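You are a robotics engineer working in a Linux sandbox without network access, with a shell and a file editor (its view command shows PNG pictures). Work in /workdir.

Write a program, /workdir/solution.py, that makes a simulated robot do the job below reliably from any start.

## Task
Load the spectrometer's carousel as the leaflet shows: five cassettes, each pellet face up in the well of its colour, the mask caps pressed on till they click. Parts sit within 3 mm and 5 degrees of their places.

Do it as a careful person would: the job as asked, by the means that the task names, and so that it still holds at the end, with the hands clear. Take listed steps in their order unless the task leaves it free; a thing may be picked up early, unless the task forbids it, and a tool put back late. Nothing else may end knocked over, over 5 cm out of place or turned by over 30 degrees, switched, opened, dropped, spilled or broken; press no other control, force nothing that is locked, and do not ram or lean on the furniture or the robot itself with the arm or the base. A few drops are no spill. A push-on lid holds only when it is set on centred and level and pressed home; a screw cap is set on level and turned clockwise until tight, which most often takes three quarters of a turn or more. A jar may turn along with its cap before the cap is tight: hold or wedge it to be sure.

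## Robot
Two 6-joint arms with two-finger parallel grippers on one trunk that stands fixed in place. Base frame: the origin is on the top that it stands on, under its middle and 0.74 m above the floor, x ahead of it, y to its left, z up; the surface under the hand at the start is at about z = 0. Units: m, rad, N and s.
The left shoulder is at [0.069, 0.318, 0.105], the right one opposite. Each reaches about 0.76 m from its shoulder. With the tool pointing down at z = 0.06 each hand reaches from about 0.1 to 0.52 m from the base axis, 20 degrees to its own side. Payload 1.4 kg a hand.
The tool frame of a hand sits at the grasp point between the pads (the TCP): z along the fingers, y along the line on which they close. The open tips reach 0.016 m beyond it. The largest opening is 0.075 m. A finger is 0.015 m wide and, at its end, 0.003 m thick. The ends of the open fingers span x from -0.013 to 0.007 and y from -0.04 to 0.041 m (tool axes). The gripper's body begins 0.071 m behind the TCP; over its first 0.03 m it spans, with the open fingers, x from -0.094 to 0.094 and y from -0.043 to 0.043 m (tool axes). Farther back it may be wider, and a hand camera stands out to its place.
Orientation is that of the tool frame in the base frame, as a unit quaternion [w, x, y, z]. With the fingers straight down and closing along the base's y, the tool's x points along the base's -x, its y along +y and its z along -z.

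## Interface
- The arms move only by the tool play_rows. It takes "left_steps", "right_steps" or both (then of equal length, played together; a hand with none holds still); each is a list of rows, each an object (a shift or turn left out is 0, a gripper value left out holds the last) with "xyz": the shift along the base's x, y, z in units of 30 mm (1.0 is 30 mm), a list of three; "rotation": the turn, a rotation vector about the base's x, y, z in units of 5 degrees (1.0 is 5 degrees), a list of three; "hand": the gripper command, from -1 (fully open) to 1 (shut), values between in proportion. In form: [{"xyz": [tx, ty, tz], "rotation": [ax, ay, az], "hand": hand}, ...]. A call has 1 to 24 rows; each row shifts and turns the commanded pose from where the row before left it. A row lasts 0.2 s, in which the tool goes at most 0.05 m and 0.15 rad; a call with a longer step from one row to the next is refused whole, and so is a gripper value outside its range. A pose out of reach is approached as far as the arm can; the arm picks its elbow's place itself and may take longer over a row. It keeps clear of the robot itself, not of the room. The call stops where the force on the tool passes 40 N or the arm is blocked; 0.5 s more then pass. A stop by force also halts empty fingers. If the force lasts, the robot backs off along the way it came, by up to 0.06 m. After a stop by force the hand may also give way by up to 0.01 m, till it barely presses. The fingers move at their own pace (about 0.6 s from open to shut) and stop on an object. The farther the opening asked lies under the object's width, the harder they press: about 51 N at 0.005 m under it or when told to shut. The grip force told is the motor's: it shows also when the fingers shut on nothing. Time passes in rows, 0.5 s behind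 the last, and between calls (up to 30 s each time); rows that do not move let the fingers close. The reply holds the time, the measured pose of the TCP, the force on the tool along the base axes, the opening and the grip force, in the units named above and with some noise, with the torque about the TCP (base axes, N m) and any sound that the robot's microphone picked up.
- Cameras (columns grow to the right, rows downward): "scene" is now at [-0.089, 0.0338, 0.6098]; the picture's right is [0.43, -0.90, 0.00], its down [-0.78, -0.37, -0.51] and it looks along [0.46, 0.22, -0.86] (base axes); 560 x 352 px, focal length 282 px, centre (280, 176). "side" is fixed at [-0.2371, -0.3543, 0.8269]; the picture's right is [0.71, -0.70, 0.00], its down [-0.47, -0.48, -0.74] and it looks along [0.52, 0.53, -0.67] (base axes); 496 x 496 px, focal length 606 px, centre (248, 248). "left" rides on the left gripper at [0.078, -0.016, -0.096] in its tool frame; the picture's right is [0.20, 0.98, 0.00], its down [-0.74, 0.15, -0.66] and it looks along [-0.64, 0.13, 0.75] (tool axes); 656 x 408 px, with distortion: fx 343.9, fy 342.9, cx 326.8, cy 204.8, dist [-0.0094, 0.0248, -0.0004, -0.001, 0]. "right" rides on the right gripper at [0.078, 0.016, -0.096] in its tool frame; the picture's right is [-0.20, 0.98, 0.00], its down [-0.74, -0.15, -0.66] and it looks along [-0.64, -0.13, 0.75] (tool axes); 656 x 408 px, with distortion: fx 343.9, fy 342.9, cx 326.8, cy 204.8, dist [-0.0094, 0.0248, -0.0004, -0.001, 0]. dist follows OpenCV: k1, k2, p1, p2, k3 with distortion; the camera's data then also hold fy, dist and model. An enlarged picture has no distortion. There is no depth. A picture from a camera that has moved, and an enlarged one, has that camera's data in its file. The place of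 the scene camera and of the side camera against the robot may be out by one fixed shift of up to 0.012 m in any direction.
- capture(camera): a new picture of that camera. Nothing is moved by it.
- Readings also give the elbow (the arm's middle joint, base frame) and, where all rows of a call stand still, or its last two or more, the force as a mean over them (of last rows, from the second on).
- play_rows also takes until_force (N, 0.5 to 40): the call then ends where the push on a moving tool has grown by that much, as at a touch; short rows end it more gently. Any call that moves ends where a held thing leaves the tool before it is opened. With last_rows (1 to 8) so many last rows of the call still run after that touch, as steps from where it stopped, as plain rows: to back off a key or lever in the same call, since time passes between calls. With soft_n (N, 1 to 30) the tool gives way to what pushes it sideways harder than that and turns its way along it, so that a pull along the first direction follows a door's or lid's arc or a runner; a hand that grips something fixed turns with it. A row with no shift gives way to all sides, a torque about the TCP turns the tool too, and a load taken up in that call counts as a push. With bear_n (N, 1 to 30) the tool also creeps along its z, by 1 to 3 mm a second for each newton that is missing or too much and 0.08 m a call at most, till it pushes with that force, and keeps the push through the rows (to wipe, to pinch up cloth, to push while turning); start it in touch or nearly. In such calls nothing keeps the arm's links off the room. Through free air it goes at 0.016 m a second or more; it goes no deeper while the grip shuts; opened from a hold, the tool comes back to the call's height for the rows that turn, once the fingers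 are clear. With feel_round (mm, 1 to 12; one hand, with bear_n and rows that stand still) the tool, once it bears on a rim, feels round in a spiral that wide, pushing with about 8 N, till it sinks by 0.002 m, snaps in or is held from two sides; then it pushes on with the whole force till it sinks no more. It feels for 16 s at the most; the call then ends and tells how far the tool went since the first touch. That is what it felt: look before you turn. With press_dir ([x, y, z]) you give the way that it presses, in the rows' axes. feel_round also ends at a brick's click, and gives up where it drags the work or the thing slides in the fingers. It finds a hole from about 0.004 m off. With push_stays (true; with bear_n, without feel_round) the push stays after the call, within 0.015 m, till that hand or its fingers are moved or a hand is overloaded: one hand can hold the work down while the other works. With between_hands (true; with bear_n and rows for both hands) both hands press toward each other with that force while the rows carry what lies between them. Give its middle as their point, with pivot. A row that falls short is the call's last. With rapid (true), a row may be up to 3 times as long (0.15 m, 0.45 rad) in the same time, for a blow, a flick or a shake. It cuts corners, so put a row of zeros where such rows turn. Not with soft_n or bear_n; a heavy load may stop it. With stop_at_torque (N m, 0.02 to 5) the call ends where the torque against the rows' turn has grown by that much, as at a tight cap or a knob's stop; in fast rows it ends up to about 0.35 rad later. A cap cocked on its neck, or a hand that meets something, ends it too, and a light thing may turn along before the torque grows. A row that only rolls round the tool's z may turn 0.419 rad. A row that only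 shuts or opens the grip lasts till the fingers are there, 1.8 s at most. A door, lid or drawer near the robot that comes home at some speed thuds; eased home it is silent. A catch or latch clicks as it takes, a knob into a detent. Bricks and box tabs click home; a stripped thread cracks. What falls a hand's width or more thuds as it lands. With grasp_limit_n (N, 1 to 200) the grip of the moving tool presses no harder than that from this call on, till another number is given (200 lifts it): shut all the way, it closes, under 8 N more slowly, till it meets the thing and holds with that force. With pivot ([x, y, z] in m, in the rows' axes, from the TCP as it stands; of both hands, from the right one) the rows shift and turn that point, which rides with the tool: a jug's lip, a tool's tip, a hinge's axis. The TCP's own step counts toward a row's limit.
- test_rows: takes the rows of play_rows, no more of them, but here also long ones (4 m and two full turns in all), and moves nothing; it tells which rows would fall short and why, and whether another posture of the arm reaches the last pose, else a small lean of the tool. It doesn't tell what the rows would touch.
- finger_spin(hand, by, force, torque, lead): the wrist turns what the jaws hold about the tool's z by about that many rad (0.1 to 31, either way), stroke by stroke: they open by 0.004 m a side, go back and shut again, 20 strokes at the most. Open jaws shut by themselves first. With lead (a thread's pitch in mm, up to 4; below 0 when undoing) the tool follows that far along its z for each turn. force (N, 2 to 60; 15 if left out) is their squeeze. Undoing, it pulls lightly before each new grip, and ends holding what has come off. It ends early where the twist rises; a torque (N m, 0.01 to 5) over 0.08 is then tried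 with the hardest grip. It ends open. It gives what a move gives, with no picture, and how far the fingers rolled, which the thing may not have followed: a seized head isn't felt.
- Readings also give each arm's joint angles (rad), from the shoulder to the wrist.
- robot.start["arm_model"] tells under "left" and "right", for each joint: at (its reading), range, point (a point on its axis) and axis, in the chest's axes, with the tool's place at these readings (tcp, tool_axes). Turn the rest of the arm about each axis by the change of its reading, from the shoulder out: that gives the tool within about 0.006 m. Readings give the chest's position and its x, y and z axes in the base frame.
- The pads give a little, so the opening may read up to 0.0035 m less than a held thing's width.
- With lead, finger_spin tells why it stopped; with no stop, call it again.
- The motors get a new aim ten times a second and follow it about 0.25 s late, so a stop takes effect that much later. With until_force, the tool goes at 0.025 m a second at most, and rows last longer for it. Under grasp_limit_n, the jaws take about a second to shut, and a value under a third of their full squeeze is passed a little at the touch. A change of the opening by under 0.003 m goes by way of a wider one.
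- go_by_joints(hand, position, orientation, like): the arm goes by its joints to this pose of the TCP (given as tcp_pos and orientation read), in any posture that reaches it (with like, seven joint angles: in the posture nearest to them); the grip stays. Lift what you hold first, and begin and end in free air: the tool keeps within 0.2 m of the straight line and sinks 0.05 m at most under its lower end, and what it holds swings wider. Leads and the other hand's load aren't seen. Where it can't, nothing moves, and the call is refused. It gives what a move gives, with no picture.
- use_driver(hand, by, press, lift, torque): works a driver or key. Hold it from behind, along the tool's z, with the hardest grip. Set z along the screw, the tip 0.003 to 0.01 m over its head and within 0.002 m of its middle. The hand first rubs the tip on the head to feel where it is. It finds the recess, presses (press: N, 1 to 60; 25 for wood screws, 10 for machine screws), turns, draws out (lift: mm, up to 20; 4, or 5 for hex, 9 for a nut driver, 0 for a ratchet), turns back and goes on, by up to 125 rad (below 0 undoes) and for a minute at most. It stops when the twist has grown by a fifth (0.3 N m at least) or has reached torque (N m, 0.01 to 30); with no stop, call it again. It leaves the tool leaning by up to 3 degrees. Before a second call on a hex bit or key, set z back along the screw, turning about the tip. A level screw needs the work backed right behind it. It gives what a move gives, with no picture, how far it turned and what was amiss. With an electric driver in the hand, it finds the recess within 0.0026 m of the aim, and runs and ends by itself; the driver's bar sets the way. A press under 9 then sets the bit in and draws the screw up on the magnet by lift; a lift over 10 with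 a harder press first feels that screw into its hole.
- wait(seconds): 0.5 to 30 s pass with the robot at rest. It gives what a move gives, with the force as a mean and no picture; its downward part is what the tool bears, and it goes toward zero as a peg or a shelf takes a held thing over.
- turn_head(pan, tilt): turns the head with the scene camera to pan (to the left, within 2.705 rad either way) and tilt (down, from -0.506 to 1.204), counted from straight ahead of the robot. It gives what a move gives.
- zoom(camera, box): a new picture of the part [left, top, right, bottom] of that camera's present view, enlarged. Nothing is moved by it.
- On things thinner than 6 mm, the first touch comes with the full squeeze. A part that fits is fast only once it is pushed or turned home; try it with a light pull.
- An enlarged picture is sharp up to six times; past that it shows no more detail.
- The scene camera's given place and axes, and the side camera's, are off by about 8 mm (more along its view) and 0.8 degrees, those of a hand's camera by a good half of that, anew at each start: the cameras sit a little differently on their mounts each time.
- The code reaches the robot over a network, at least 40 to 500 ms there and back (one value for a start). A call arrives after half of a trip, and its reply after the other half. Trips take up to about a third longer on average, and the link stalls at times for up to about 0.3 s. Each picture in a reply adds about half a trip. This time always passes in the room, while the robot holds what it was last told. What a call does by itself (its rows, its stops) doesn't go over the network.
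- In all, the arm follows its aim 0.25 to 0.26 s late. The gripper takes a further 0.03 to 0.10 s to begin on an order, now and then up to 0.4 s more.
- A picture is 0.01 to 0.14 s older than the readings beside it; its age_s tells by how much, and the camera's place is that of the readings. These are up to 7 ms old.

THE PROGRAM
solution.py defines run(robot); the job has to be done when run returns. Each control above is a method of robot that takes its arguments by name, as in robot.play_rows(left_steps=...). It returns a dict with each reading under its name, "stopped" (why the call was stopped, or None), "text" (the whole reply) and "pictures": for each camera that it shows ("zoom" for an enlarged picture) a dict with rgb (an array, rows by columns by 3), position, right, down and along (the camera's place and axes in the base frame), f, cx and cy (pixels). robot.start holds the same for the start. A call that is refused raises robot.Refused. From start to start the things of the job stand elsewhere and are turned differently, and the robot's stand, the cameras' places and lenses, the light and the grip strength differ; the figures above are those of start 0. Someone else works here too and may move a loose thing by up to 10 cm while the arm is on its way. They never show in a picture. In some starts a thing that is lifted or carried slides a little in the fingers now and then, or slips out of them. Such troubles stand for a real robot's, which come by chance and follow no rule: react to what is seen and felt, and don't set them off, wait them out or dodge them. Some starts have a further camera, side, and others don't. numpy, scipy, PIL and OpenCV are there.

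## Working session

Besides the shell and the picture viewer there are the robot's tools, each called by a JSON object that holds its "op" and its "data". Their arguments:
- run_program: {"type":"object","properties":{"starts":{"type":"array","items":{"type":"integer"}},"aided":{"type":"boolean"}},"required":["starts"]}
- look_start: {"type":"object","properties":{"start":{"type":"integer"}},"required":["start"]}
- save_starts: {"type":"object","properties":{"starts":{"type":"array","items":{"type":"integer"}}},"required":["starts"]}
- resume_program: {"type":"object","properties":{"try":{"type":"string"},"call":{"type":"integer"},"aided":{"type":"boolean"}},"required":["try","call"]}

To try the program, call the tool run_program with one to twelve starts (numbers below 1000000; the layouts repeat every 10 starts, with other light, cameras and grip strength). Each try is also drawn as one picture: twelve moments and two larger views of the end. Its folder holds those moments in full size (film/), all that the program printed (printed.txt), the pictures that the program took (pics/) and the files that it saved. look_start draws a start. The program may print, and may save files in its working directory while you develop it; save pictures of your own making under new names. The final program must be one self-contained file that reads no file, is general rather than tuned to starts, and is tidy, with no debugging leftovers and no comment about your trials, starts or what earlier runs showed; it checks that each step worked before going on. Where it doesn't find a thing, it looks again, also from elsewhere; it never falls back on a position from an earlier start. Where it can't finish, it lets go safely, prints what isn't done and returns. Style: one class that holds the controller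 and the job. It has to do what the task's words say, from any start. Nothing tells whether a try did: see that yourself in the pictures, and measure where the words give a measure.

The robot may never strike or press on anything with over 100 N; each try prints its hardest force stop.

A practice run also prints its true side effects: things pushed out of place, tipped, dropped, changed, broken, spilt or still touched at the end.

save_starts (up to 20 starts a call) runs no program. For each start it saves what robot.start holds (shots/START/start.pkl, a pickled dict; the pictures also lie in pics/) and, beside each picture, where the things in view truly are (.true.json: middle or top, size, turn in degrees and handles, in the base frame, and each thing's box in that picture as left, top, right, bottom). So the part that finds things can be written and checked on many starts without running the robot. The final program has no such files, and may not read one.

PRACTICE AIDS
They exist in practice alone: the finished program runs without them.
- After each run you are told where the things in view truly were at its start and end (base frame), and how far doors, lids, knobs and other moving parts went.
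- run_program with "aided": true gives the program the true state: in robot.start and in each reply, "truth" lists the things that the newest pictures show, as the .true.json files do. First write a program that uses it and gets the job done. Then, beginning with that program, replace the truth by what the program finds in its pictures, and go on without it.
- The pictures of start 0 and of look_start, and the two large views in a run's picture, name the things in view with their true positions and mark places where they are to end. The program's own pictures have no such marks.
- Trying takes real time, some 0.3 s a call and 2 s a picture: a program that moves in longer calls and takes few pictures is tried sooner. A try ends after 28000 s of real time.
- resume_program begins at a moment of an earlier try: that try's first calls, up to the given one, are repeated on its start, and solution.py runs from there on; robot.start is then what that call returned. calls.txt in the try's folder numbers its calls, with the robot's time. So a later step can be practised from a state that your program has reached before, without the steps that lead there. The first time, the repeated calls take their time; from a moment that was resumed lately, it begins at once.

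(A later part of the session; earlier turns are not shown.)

View /tmp/o13.png

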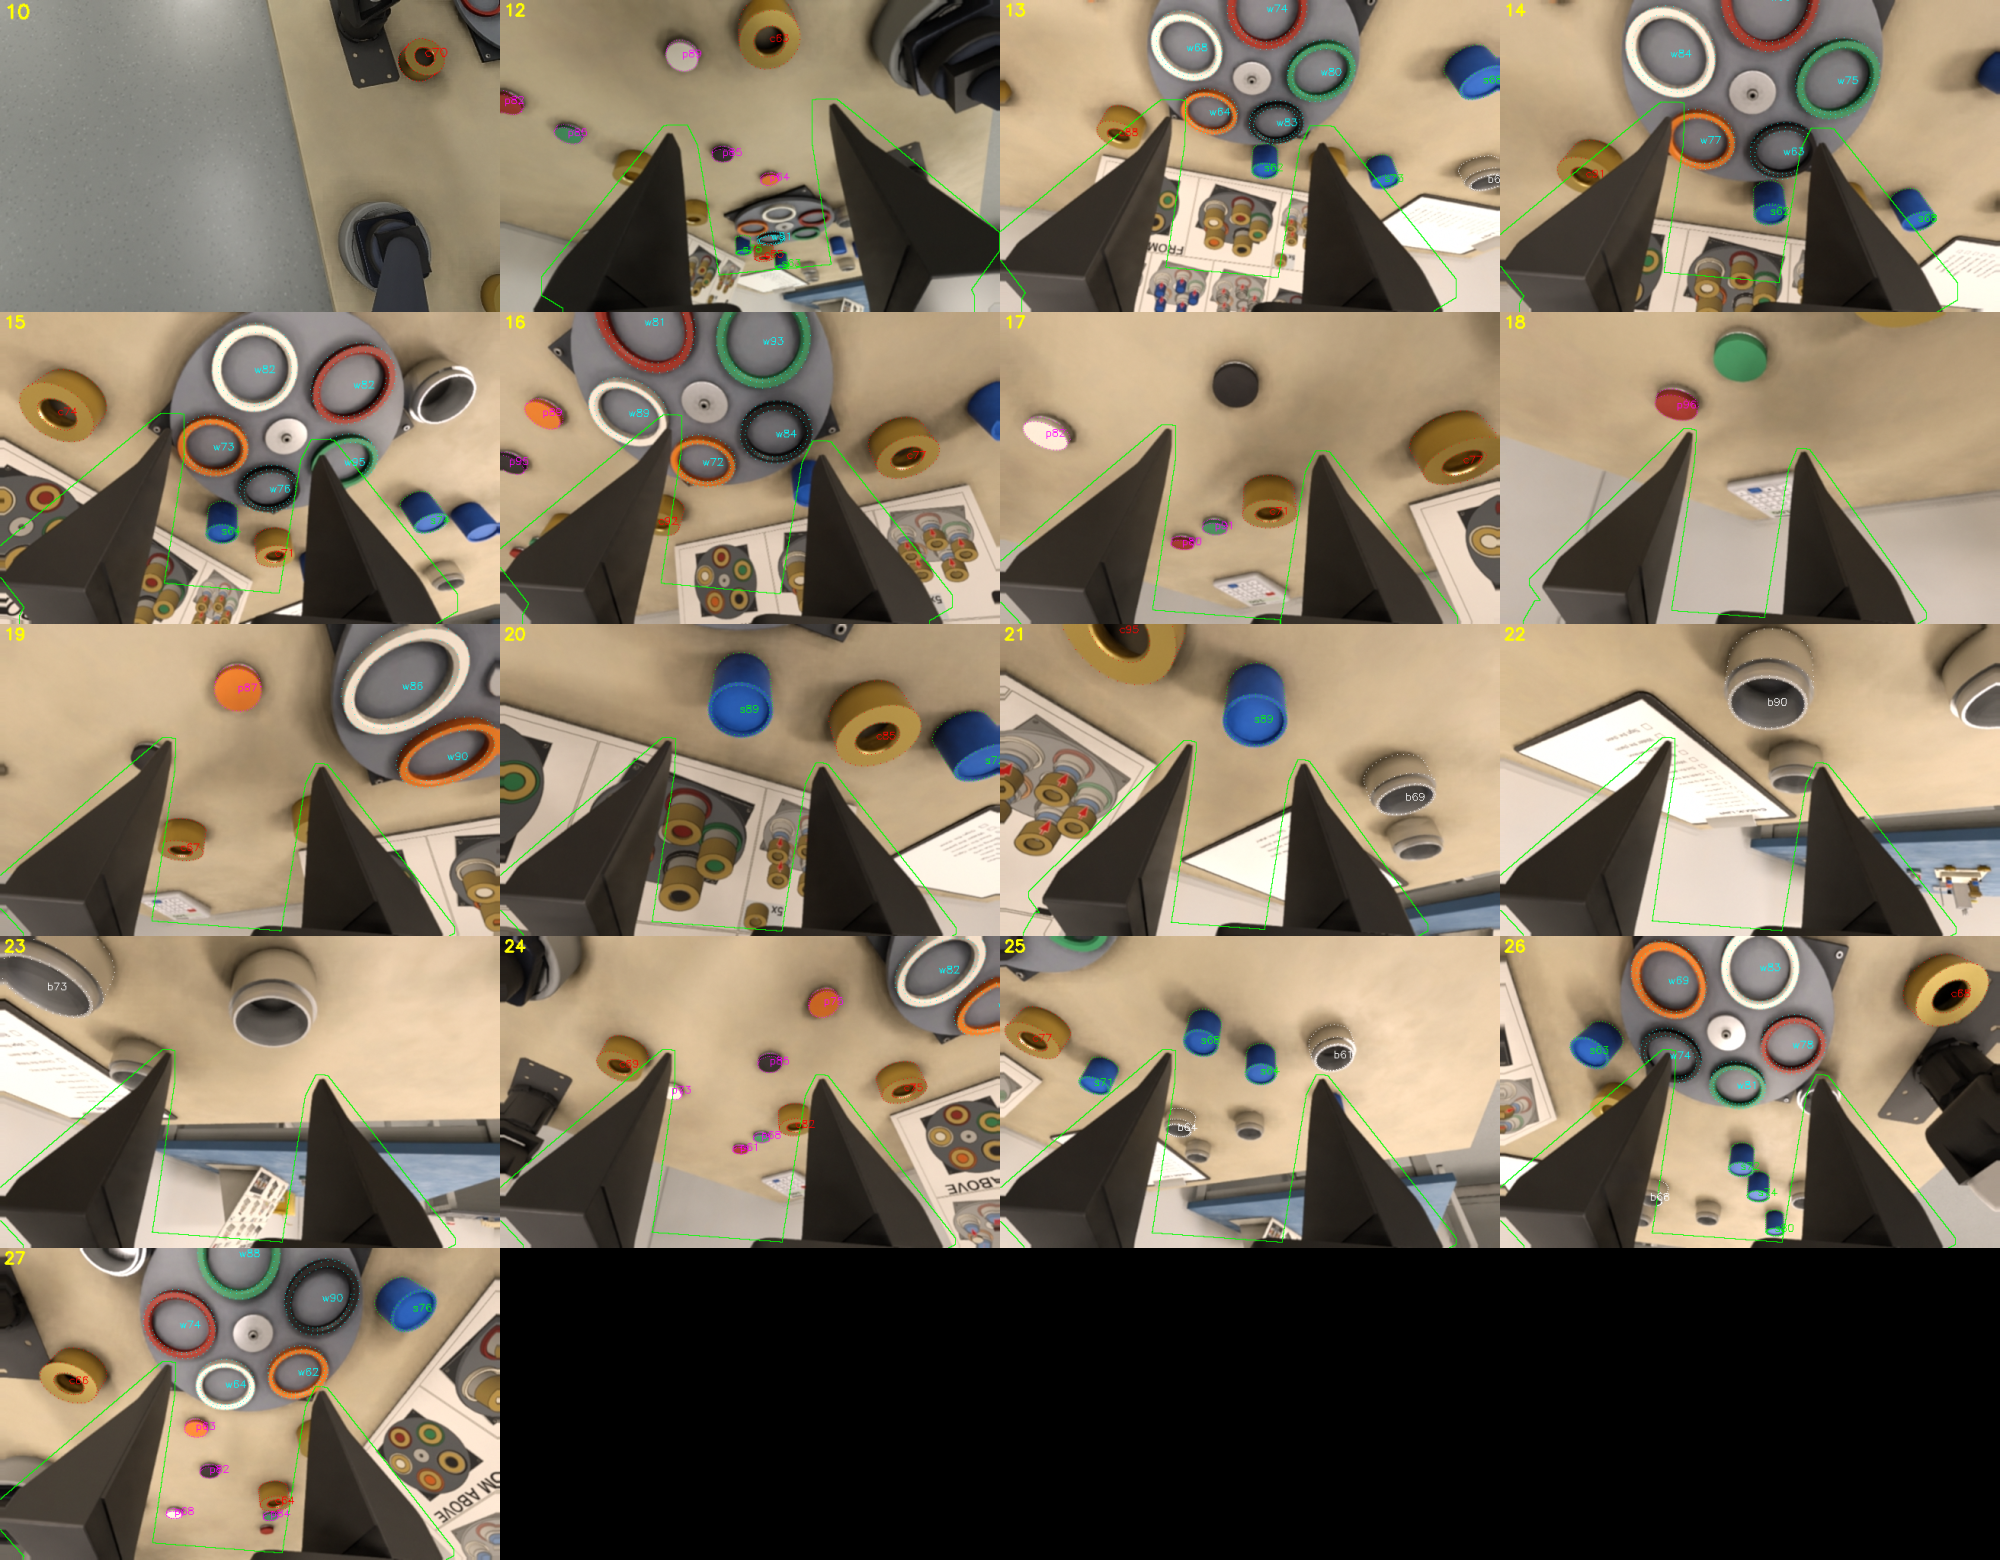

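View /tmp/s13.png

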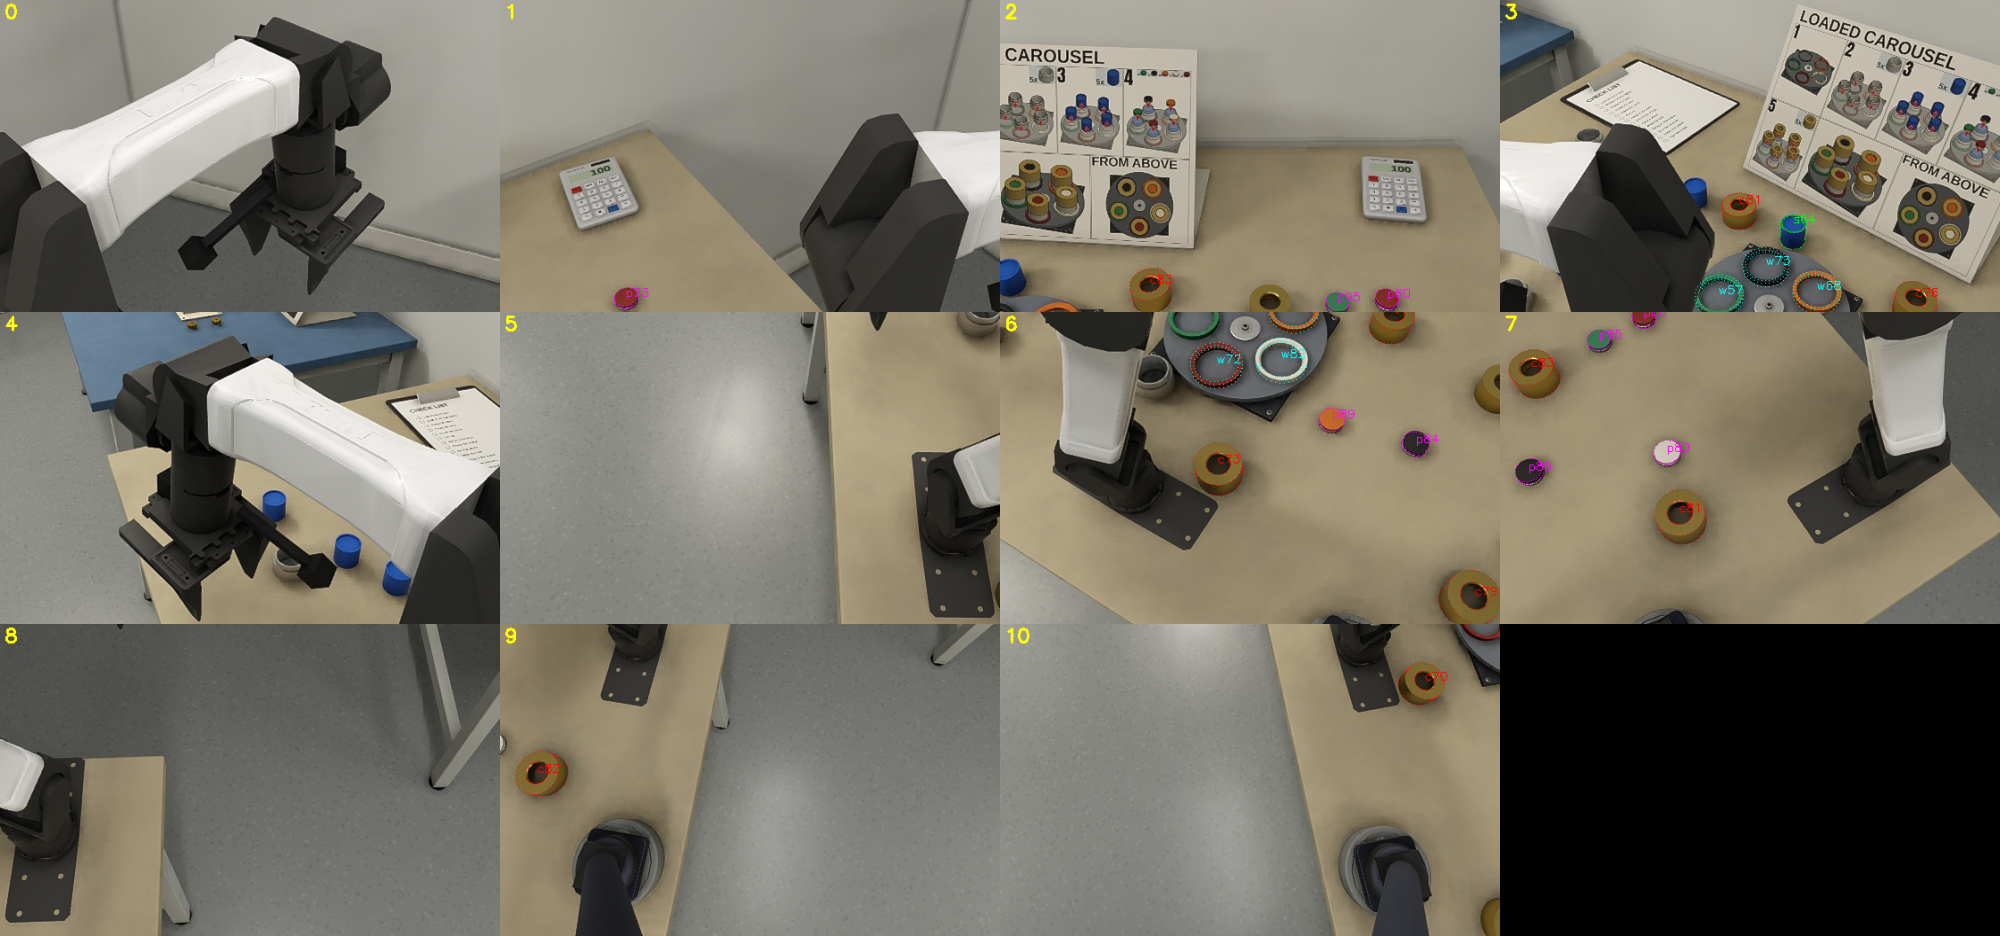

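```bash
cd /workdir; ls -la dev dev/src; cat dev/build.sh; wc dev/src/*
```

```text
dev:
total 132
drwxr-xr-x 3 agent agent 4096 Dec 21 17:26 .
drwxr-xr-x 7 agent agent 4096 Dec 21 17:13 ..
-rw-r--r-- 1 agent agent 8458 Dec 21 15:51 ba.py
-rw-r--r-- 1 agent agent  702 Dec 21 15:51 ba1.py
-rw-r--r-- 1 agent agent  778 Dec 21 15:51 ba2.py
-rw-r--r-- 1 agent agent 2406 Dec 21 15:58 ba3.py
-rw-r--r-- 1 agent agent 4461 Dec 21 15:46 base0.py
-rw-r--r-- 1 agent agent 4331 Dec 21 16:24 base1.py
-rwxr-xr-x 1 agent agent  224 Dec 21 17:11 build.sh
-rw-r--r-- 1 agent agent 2005 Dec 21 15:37 e1.py
-rw-r--r-- 1 agent agent 1549 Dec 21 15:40 e2.py
-rw-r--r-- 1 agent agent 1104 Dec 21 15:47 e3.py
-rw-r--r-- 1 agent agent 2211 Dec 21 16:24 e4.py
-rw-r--r-- 1 agent agent 2086 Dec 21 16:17 e5.py
-rw-r--r-- 1 agent agent 2655 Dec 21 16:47 e6.py
-rw-r--r-- 1 agent agent 1037 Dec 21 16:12 f1.py
-rw-r--r-- 1 agent agent  582 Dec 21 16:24 f2.py
-rw-r--r-- 1 agent agent 1266 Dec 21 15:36 kin.py
-rw-r--r-- 1 agent agent 1660 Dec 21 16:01 km.py
-rw-r--r-- 1 agent agent 1146 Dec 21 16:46 lay.py
-rw-r--r-- 1 agent agent 1091 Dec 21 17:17 ld.py
-rw-r--r-- 1 agent agent 1227 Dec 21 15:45 plot.py
-rw-r--r-- 1 agent agent  669 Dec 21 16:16 sh.py
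drwxr-xr-x 2 agent agent 4096 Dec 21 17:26 src
-rw-r--r-- 1 agent agent 3578 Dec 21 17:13 t_collect.py
-rw-r--r-- 1 agent agent 1493 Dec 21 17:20 tf.py
-rw-r--r-- 1 agent agent 2746 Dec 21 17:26 to.py
-rw-r--r-- 1 agent agent  923 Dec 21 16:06 tq.py
-rw-r--r-- 1 agent agent 1294 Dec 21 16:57 tv.py

dev/src:
total 60
drwxr-xr-x 2 agent agent  4096 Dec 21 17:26 .
drwxr-xr-x 3 agent agent  4096 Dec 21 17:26 ..
-rw-r--r-- 1 agent agent  7388 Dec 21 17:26 a_head.py
-rw-r--r-- 1 agent agent  4301 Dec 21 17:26 b_model.py
-rw-r--r-- 1 agent agent 15800 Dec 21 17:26 c_vision.py
-rw-r--r-- 1 agent agent 12512 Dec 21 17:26 d_map.py
-rw-r--r-- 1 agent agent  3982 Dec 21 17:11 e_motion.py
#!/bin/sh
# build.sh [tail.py]: assembles solution.py; with a tail, a practice version
cd /workdir/dev; cat src/*.py "$@" > ../solution.py; python3 -m py_compile ../solution.py && wc -l ../solution.py; rm -rf ../__pycache__
  154  1051  7388 dev/src/a_head.py
   77   517  4301 dev/src/b_model.py
  266  1912 15800 dev/src/c_vision.py
  225  1476 12512 dev/src/d_map.py
   73   419  3982 dev/src/e_motion.py
  795  5375 43983 total
```

```bash
cd /workdir/dev/src; cat a_head.py b_model.py
```

```text
"""Loads the spectrometer's carousel in the leaflet's order: bodies, supports, pellets, mask caps.

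Every thing is found by fitting its outline to the edges in a picture. One Kalman filter holds the
places of the things together with the errors of the arms and cameras, so each picture also
calibrates the robot. Lengths are in metres, angles in radians; the table top is z = 0.
"""
from types import SimpleNamespace as Record

import cv2
import numpy as np
from scipy.optimize import linear_sum_assignment
from scipy.spatial.transform import Rotation

UP = np.array([0.0, 0.0, 1.0])

# The arms. Joints: swing, shoulder, elbow, wrist pitch, wrist yaw, roll.
SIDE = {"left": 1, "right": -1}
FOOT = {arm: np.array([0.06, 0.3 * side, 0.0]) for arm, side in SIDE.items()}
LINKS = ((2, (0.02, 0, 0.105)), (1, (0, 0, 0.264)), (1, (-0.06, 0, 0.245)),
         (1, (0, 0, 0.074)), (0, (0, 0, 0)), (2, (0.044, 0, 0.1663)))
LOWER = np.array([-2.53, -1.49, 0.24, -1.49, -1.49, -2.01])
UPPER = np.array([2.53, 2.01, 3.0, 1.49, 1.49, 2.01])
STIFFNESS = np.array([80.0, 80.0, 80.0, 10.0, 10.0, 10.0])
LAG = np.array([0.007, 0.005, 0.006, 0.018, 0.016, 0.011])
LAG_PER_LOAD = np.array([0.0, 0.0027, 0.0024, 0.0, 0.0, 0.0])
SWING, SHOULDER = np.eye(6)[:2]
FOLDED = np.array([0.0, -0.62, 2.08, 1.42, 0.0, 0.0])
WIDEST = 0.075
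PAD = np.array([-0.003, 0.0, 0.016])
FINGERTIP = np.array([0.005, 0.039, 0.016])

# What the filter holds for each camera, with the spread expected before any picture.
SHIFT, TILT, MOUNT_SHIFT, MOUNT_TURN = slice(0, 3), slice(3, 6), slice(6, 9), slice(9, 12)
OFFSET, FLEX, DRIFT = slice(12, 18), slice(18, 24), slice(24, 30)
ARM_SPREAD = np.r_[0.015, 0.015, 0.006, 0.012, 0.012, 0.0, [0.004] * 3, [0.01] * 3,
                   0.02, 0.012, 0.012, 0.05, 0.05, 0.05, 0.0, 0.001, 0.001, 0.015, 0.015, 0.0,
                   0.002, 0.001, 0.001, 0.002, 0.002, 0.002]
SCENE_SPREAD = np.r_[0.002, 0.002, 0.008, 0.002, 0.002, 0.002, 0.006, 0.006, 0.01, [0.012] * 3]
GATE = 4.5
BLOCK = {"left": slice(0, 30), "right": slice(30, 60), "scene": slice(60, 72)}

# The map of bare table.
CELL = 0.01
GROUND = np.dstack(np.meshgrid(np.arange(-0.75, 1.05, CELL), np.arange(-1.25, 1.25, CELL), [0.0],
                               indexing="ij"))


def shape(radius, height, circles, wall=(), **more):
    """A round thing. Circles are (radius, height, side): 0 on top, 1 outside, -1 inside."""
    spans = {0: np.arange(0, 360, 10), 1: np.arange(-80, 81, 10), -1: np.arange(120, 241, 10)}
    rows = [(r, z, np.radians(angle), side, 0) for r, z, side in circles for angle in spans[side]]
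    rows += [(radius, z, 0, 0, hand) for z in (np.linspace(*wall) if wall else ()) for hand in (-1, 1)]
    r, z, angle, side, flank = np.array(rows).T
    return Record(radius=radius, height=height, r=r, z=z, angle=angle, side=side, flank=flank, **more)


# face: radius at which the colour shows; hold: height of the fingertips on the part;
# entry and seat: heights of its foot where it meets its guide and where it rests in the carousel.
KINDS = {
    "well": shape(0.033, 0.008, [(0.033, 0.008, 0), (0.0285, 0.008, 0), (0.0265, 0.006, -1),
                                 (0.033, 0.0, 1)], face=0.031, seat=0.022),
    "body": shape(0.026, 0.032, [(0.02255, 0.032, 0), (0.02085, 0.032, 0), (0.026, 0.0241, 1),
                                 (0.026, 0.002, 1)], (0.004, 0.022, 5),
                  face=0.0217, hold=0.011, entry=0.030, seat=0.022),
    "support": shape(0.01945, 0.039, [(0.01945, 0.039, 0), (0.01745, 0.039, 0), (0.01945, 0.0025, 1)],
                     (0.005, 0.036, 9), face=0.008, hold=0.0295, entry=0.054, seat=0.026),
    "pellet": shape(0.0157, 0.0107, [(0.0157, 0.0107, 0), (0.0158, 0.0054, 1)], (0.006, 0.01, 2),
                    face=0.008, hold=0.0035, entry=0.065, seat=0.062),
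    "cap": shape(0.0273, 0.0306, [(0.0273, 0.0306, 0), (0.0146, 0.0306, 0), (0.0273, 0.0008, 1)],
                 (0.003, 0.028, 7), face=0.021, hold=0.012, entry=0.054, seat=0.046),
}
ORDER = ("body", "support", "pellet", "cap")
PITCH_RADIUS, DISC_RADIUS = 0.07, 0.108

# Redness, yellowness and brightness against the table's.
TONES = {"green": (-0.72, 0.16, -0.17), "black": (-0.03, -0.16, -1.15), "orange": (0.45, 0.56, -0.22),
         "white": (-0.06, -0.13, 0.33), "red": (0.74, -0.03, -0.9)}


def norm(vectors):
    return np.linalg.norm(vectors, axis=-1)


def unit(vectors):
    return vectors / (norm(vectors)[..., None] + 1e-12)


def spin(vector):
    return Rotation.from_rotvec(vector).as_matrix()


def turn(axis, angle):
    """Rotation matrices about the x, y or z axis (0, 1, 2)."""
    matrix = np.zeros(np.shape(angle) + (3, 3))
    i, j = (axis + 1) % 3, (axis + 2) % 3
    matrix[..., axis, axis] = 1
    matrix[..., i, i] = matrix[..., j, j] = np.cos(angle)
    matrix[..., j, i], matrix[..., i, j] = np.sin(angle), -np.sin(angle)
    return matrix


def attitude(heading, lean, roll=0.0):
    """Tool axes with the fingers leaning from straight down toward a heading."""
    return turn(2, heading) @ turn(1, np.pi - lean) @ turn(2, roll)


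def forward(joints):
    """The ends of the links, the TCP last, and the tool's axes, seen from the arm's foot."""
    axes, place, places = np.eye(3), np.zeros(3), []
    for j, (axis, link) in enumerate(LINKS):
        axes = axes @ turn(axis, joints[..., j])
        place = place + axes @ link
        places.append(place)
    return np.stack(places, -2), axes


def inverse(place, axes):
    """The elbow-up joints for a tool pose seen from the arm's foot; NaN where there are none."""
    wrist = place - axes @ LINKS[5][1]
    swing = np.arctan2(wrist[..., 1], wrist[..., 0])
    local = turn(2, -swing) @ axes
    pitch = (np.arctan2(local[..., 0, 2], local[..., 2, 2]) + 1) % (2 * np.pi) - 1
    out = norm(wrist[..., :2]) - 0.02 - 0.074 * np.sin(pitch)
    high = wrist[..., 2] - 0.105 - 0.074 * np.cos(pitch)
    upper, fore = 0.264, np.hypot(0.06, 0.245)
    cosine = (out ** 2 + high ** 2 - upper ** 2 - fore ** 2) / (2 * upper * fore)
    bend = np.arccos(np.where(abs(cosine) <= 1, cosine, np.nan))
    shoulder = np.arctan2(out, high) - np.arctan2(fore * np.sin(bend), upper + fore * cosine)
    elbow = bend + np.arctan2(0.06, 0.245)
    return np.stack([swing, shoulder, elbow, pitch - shoulder - elbow,
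                     -np.arcsin(np.clip(local[..., 1, 2], -1, 1)),
                     np.arctan2(local[..., 1, 0], local[..., 1, 1])], -1)


def weight(joints):
    """Roughly the torque of the arm's own weight on each joint (N m)."""
    pitch, yaw = joints[..., 1:4].sum(-1), joints[..., 4]
    wrist = np.sin(pitch) * (0.4 + 0.65 * np.cos(yaw))
    elbow = wrist + 4.0 * np.sin(joints[..., 1] + joints[..., 2] - 0.24)
    shoulder = elbow + 7.5 * np.sin(joints[..., 1])
    return np.stack([0 * yaw, shoulder, elbow, wrist, 0.65 * np.cos(pitch) * np.sin(yaw), 0 * yaw], -1)


def finger_points(opening):
    """Points on the inner and outer faces of both fingers, in the tool's frame."""
    points = []
    for back in (0.0, 0.008, 0.018, 0.03, 0.044, 0.06, 0.076):
        width = 0.015 + 0.95 * back + 0.6 * max(0.0, back - 0.044)
        for x in np.linspace(0.005, 0.005 - width, 2 + int(width / 0.02)):
            points += [(x, opening / 2 + y, 0.016 - back) for y in (0.0, 0.003 + 0.33 * back)]
    return np.array(points), np.array(points) * (1, -1, 1)


class CarouselLoader:
    """The controller and the job."""

    def __init__(self, robot):
        self.robot, self.reading = robot, robot.start
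        self.state = np.zeros(72)
        self.spread = np.diag(np.r_[ARM_SPREAD, ARM_SPREAD, SCENE_SPREAD] ** 2)
        self.things, self.snapped = [], False
        self.mount, self.command, self.table_tone = {}, {}, {}
        self.bare = (abs(GROUND[..., :2] - (0.18, 0)) < (0.1, 0.17)).all(-1)
        self.doubt = np.ones(GROUND.shape[:2])
        self.held, self.last_view = dict.fromkeys(SIDE), dict.fromkeys(SIDE)
        self.brightest = dict.fromkeys(SIDE, 0)
        self.extra_lag = {arm: np.zeros((3, 6)) for arm in SIDE}
        for arm in SIDE:
            places, axes = forward(self.joints(arm))
            picture = robot.start["pictures"][arm]
            self.mount[arm] = (axes.T @ (picture["position"] - FOOT[arm] - places[-1]), axes.T @ self.axes_of(picture))

    # ---------------------------------------------------------------- the robot's true pose

    def joints(self, arm):
        read, sign = self.reading[arm + "_joint angles"], -SIDE[arm]
        return np.array([sign * read[0], read[1], read[3], read[4], sign * (read[5] - np.pi / 2), sign * read[6]])

    def chain(self, arm, joints, errors=None):
        """Where the ends of the links and the tool's axes truly are at these readings."""
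        errors = self.state[BLOCK[arm]] if errors is None else errors
        places, axes = forward(joints + errors[OFFSET] + errors[DRIFT] + errors[FLEX] * weight(joints))
        tilt = spin(errors[TILT])
        return FOOT[arm] + errors[SHIFT] + places @ tilt.T, tilt @ axes

    def pose(self, arm, joints=None, errors=None):
        places, axes = self.chain(arm, self.joints(arm) if joints is None else joints, errors)
        return places[..., -1, :], axes

    def solve(self, arm, place, axes):
        """The readings at which the tool truly has this pose; NaN where it is out of reach."""
        errors = self.state[BLOCK[arm]]
        tilt = spin(errors[TILT])
        unloaded = inverse((place - FOOT[arm] - errors[SHIFT]) @ tilt, tilt.T @ axes) - errors[OFFSET] - errors[DRIFT]
        joints = unloaded - errors[FLEX] * weight(unloaded - errors[FLEX] * weight(unloaded))
        return np.where(((joints >= LOWER) & (joints <= UPPER)).all(-1, keepdims=True), joints, np.nan)

    def jacobian(self, arm, joints, point):
        """How a point that rides with the tool moves with each joint."""
        places, axes = self.pose(arm, joints + 1e-5 * np.eye(7, 6))
        points = places + axes @ point
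        return (points[:6] - points[6]).T / 1e-5

    @staticmethod
    def hand_points(opening):
        """Balls (x, y, z, radius) that fill the hand, in the tool's frame."""
        fingers = np.pad(np.vstack(finger_points(opening)), ((0, 0), (0, 1)))
        palm = [(x, y, -0.073, 0.018) for x in (-0.085, -0.044, -0.003) for y in (-0.028, 0, 0.028)]
        motor = [(-0.044, 0, z, 0.034) for z in (-0.11, -0.14, -0.17)]
        stalk = [(x, 0, -0.12, 0.014) for x in (0.0, 0.03, 0.06)]
        return np.vstack([fingers, palm, motor, stalk])

    def body(self, arm, joints, opening=WIDEST):
        """Balls that fill the hand, what it holds and, last, the links: their centres and radii."""
        places, axes = self.chain(arm, joints)
        balls = np.vstack([self.hand_points(opening), (0.091, -0.019 * SIDE[arm], -0.111, 0.019)])
        centres = places[..., -1:, :] + balls[:, :3] @ np.swapaxes(axes, -1, -2)
        shares = np.linspace(0.2, 1, 5)[:, None]
        links = [places[..., j:j + 1, :] * (1 - shares) + places[..., j + 1:j + 2, :] * shares for j in (2, 1, 0)]
        return np.concatenate([centres, *links], -2), np.r_[balls[:, 3], [0.042] * 15]

    def camera_pose(self, view, errors):
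        if view.camera in SIDE:
            place, axes = self.pose(view.camera, view.joints, errors)
            eye, axes = place + axes @ self.mount[view.camera][0], axes @ self.mount[view.camera][1]
        else:
            eye, axes = view.given[0] + errors[SHIFT], spin(errors[TILT]) @ view.given[1]
        return eye + axes @ errors[MOUNT_SHIFT], axes @ spin(errors[MOUNT_TURN])

    def place_view(self, view):
        view.eye, view.axes = self.camera_pose(view, self.state[BLOCK[view.camera]])
```

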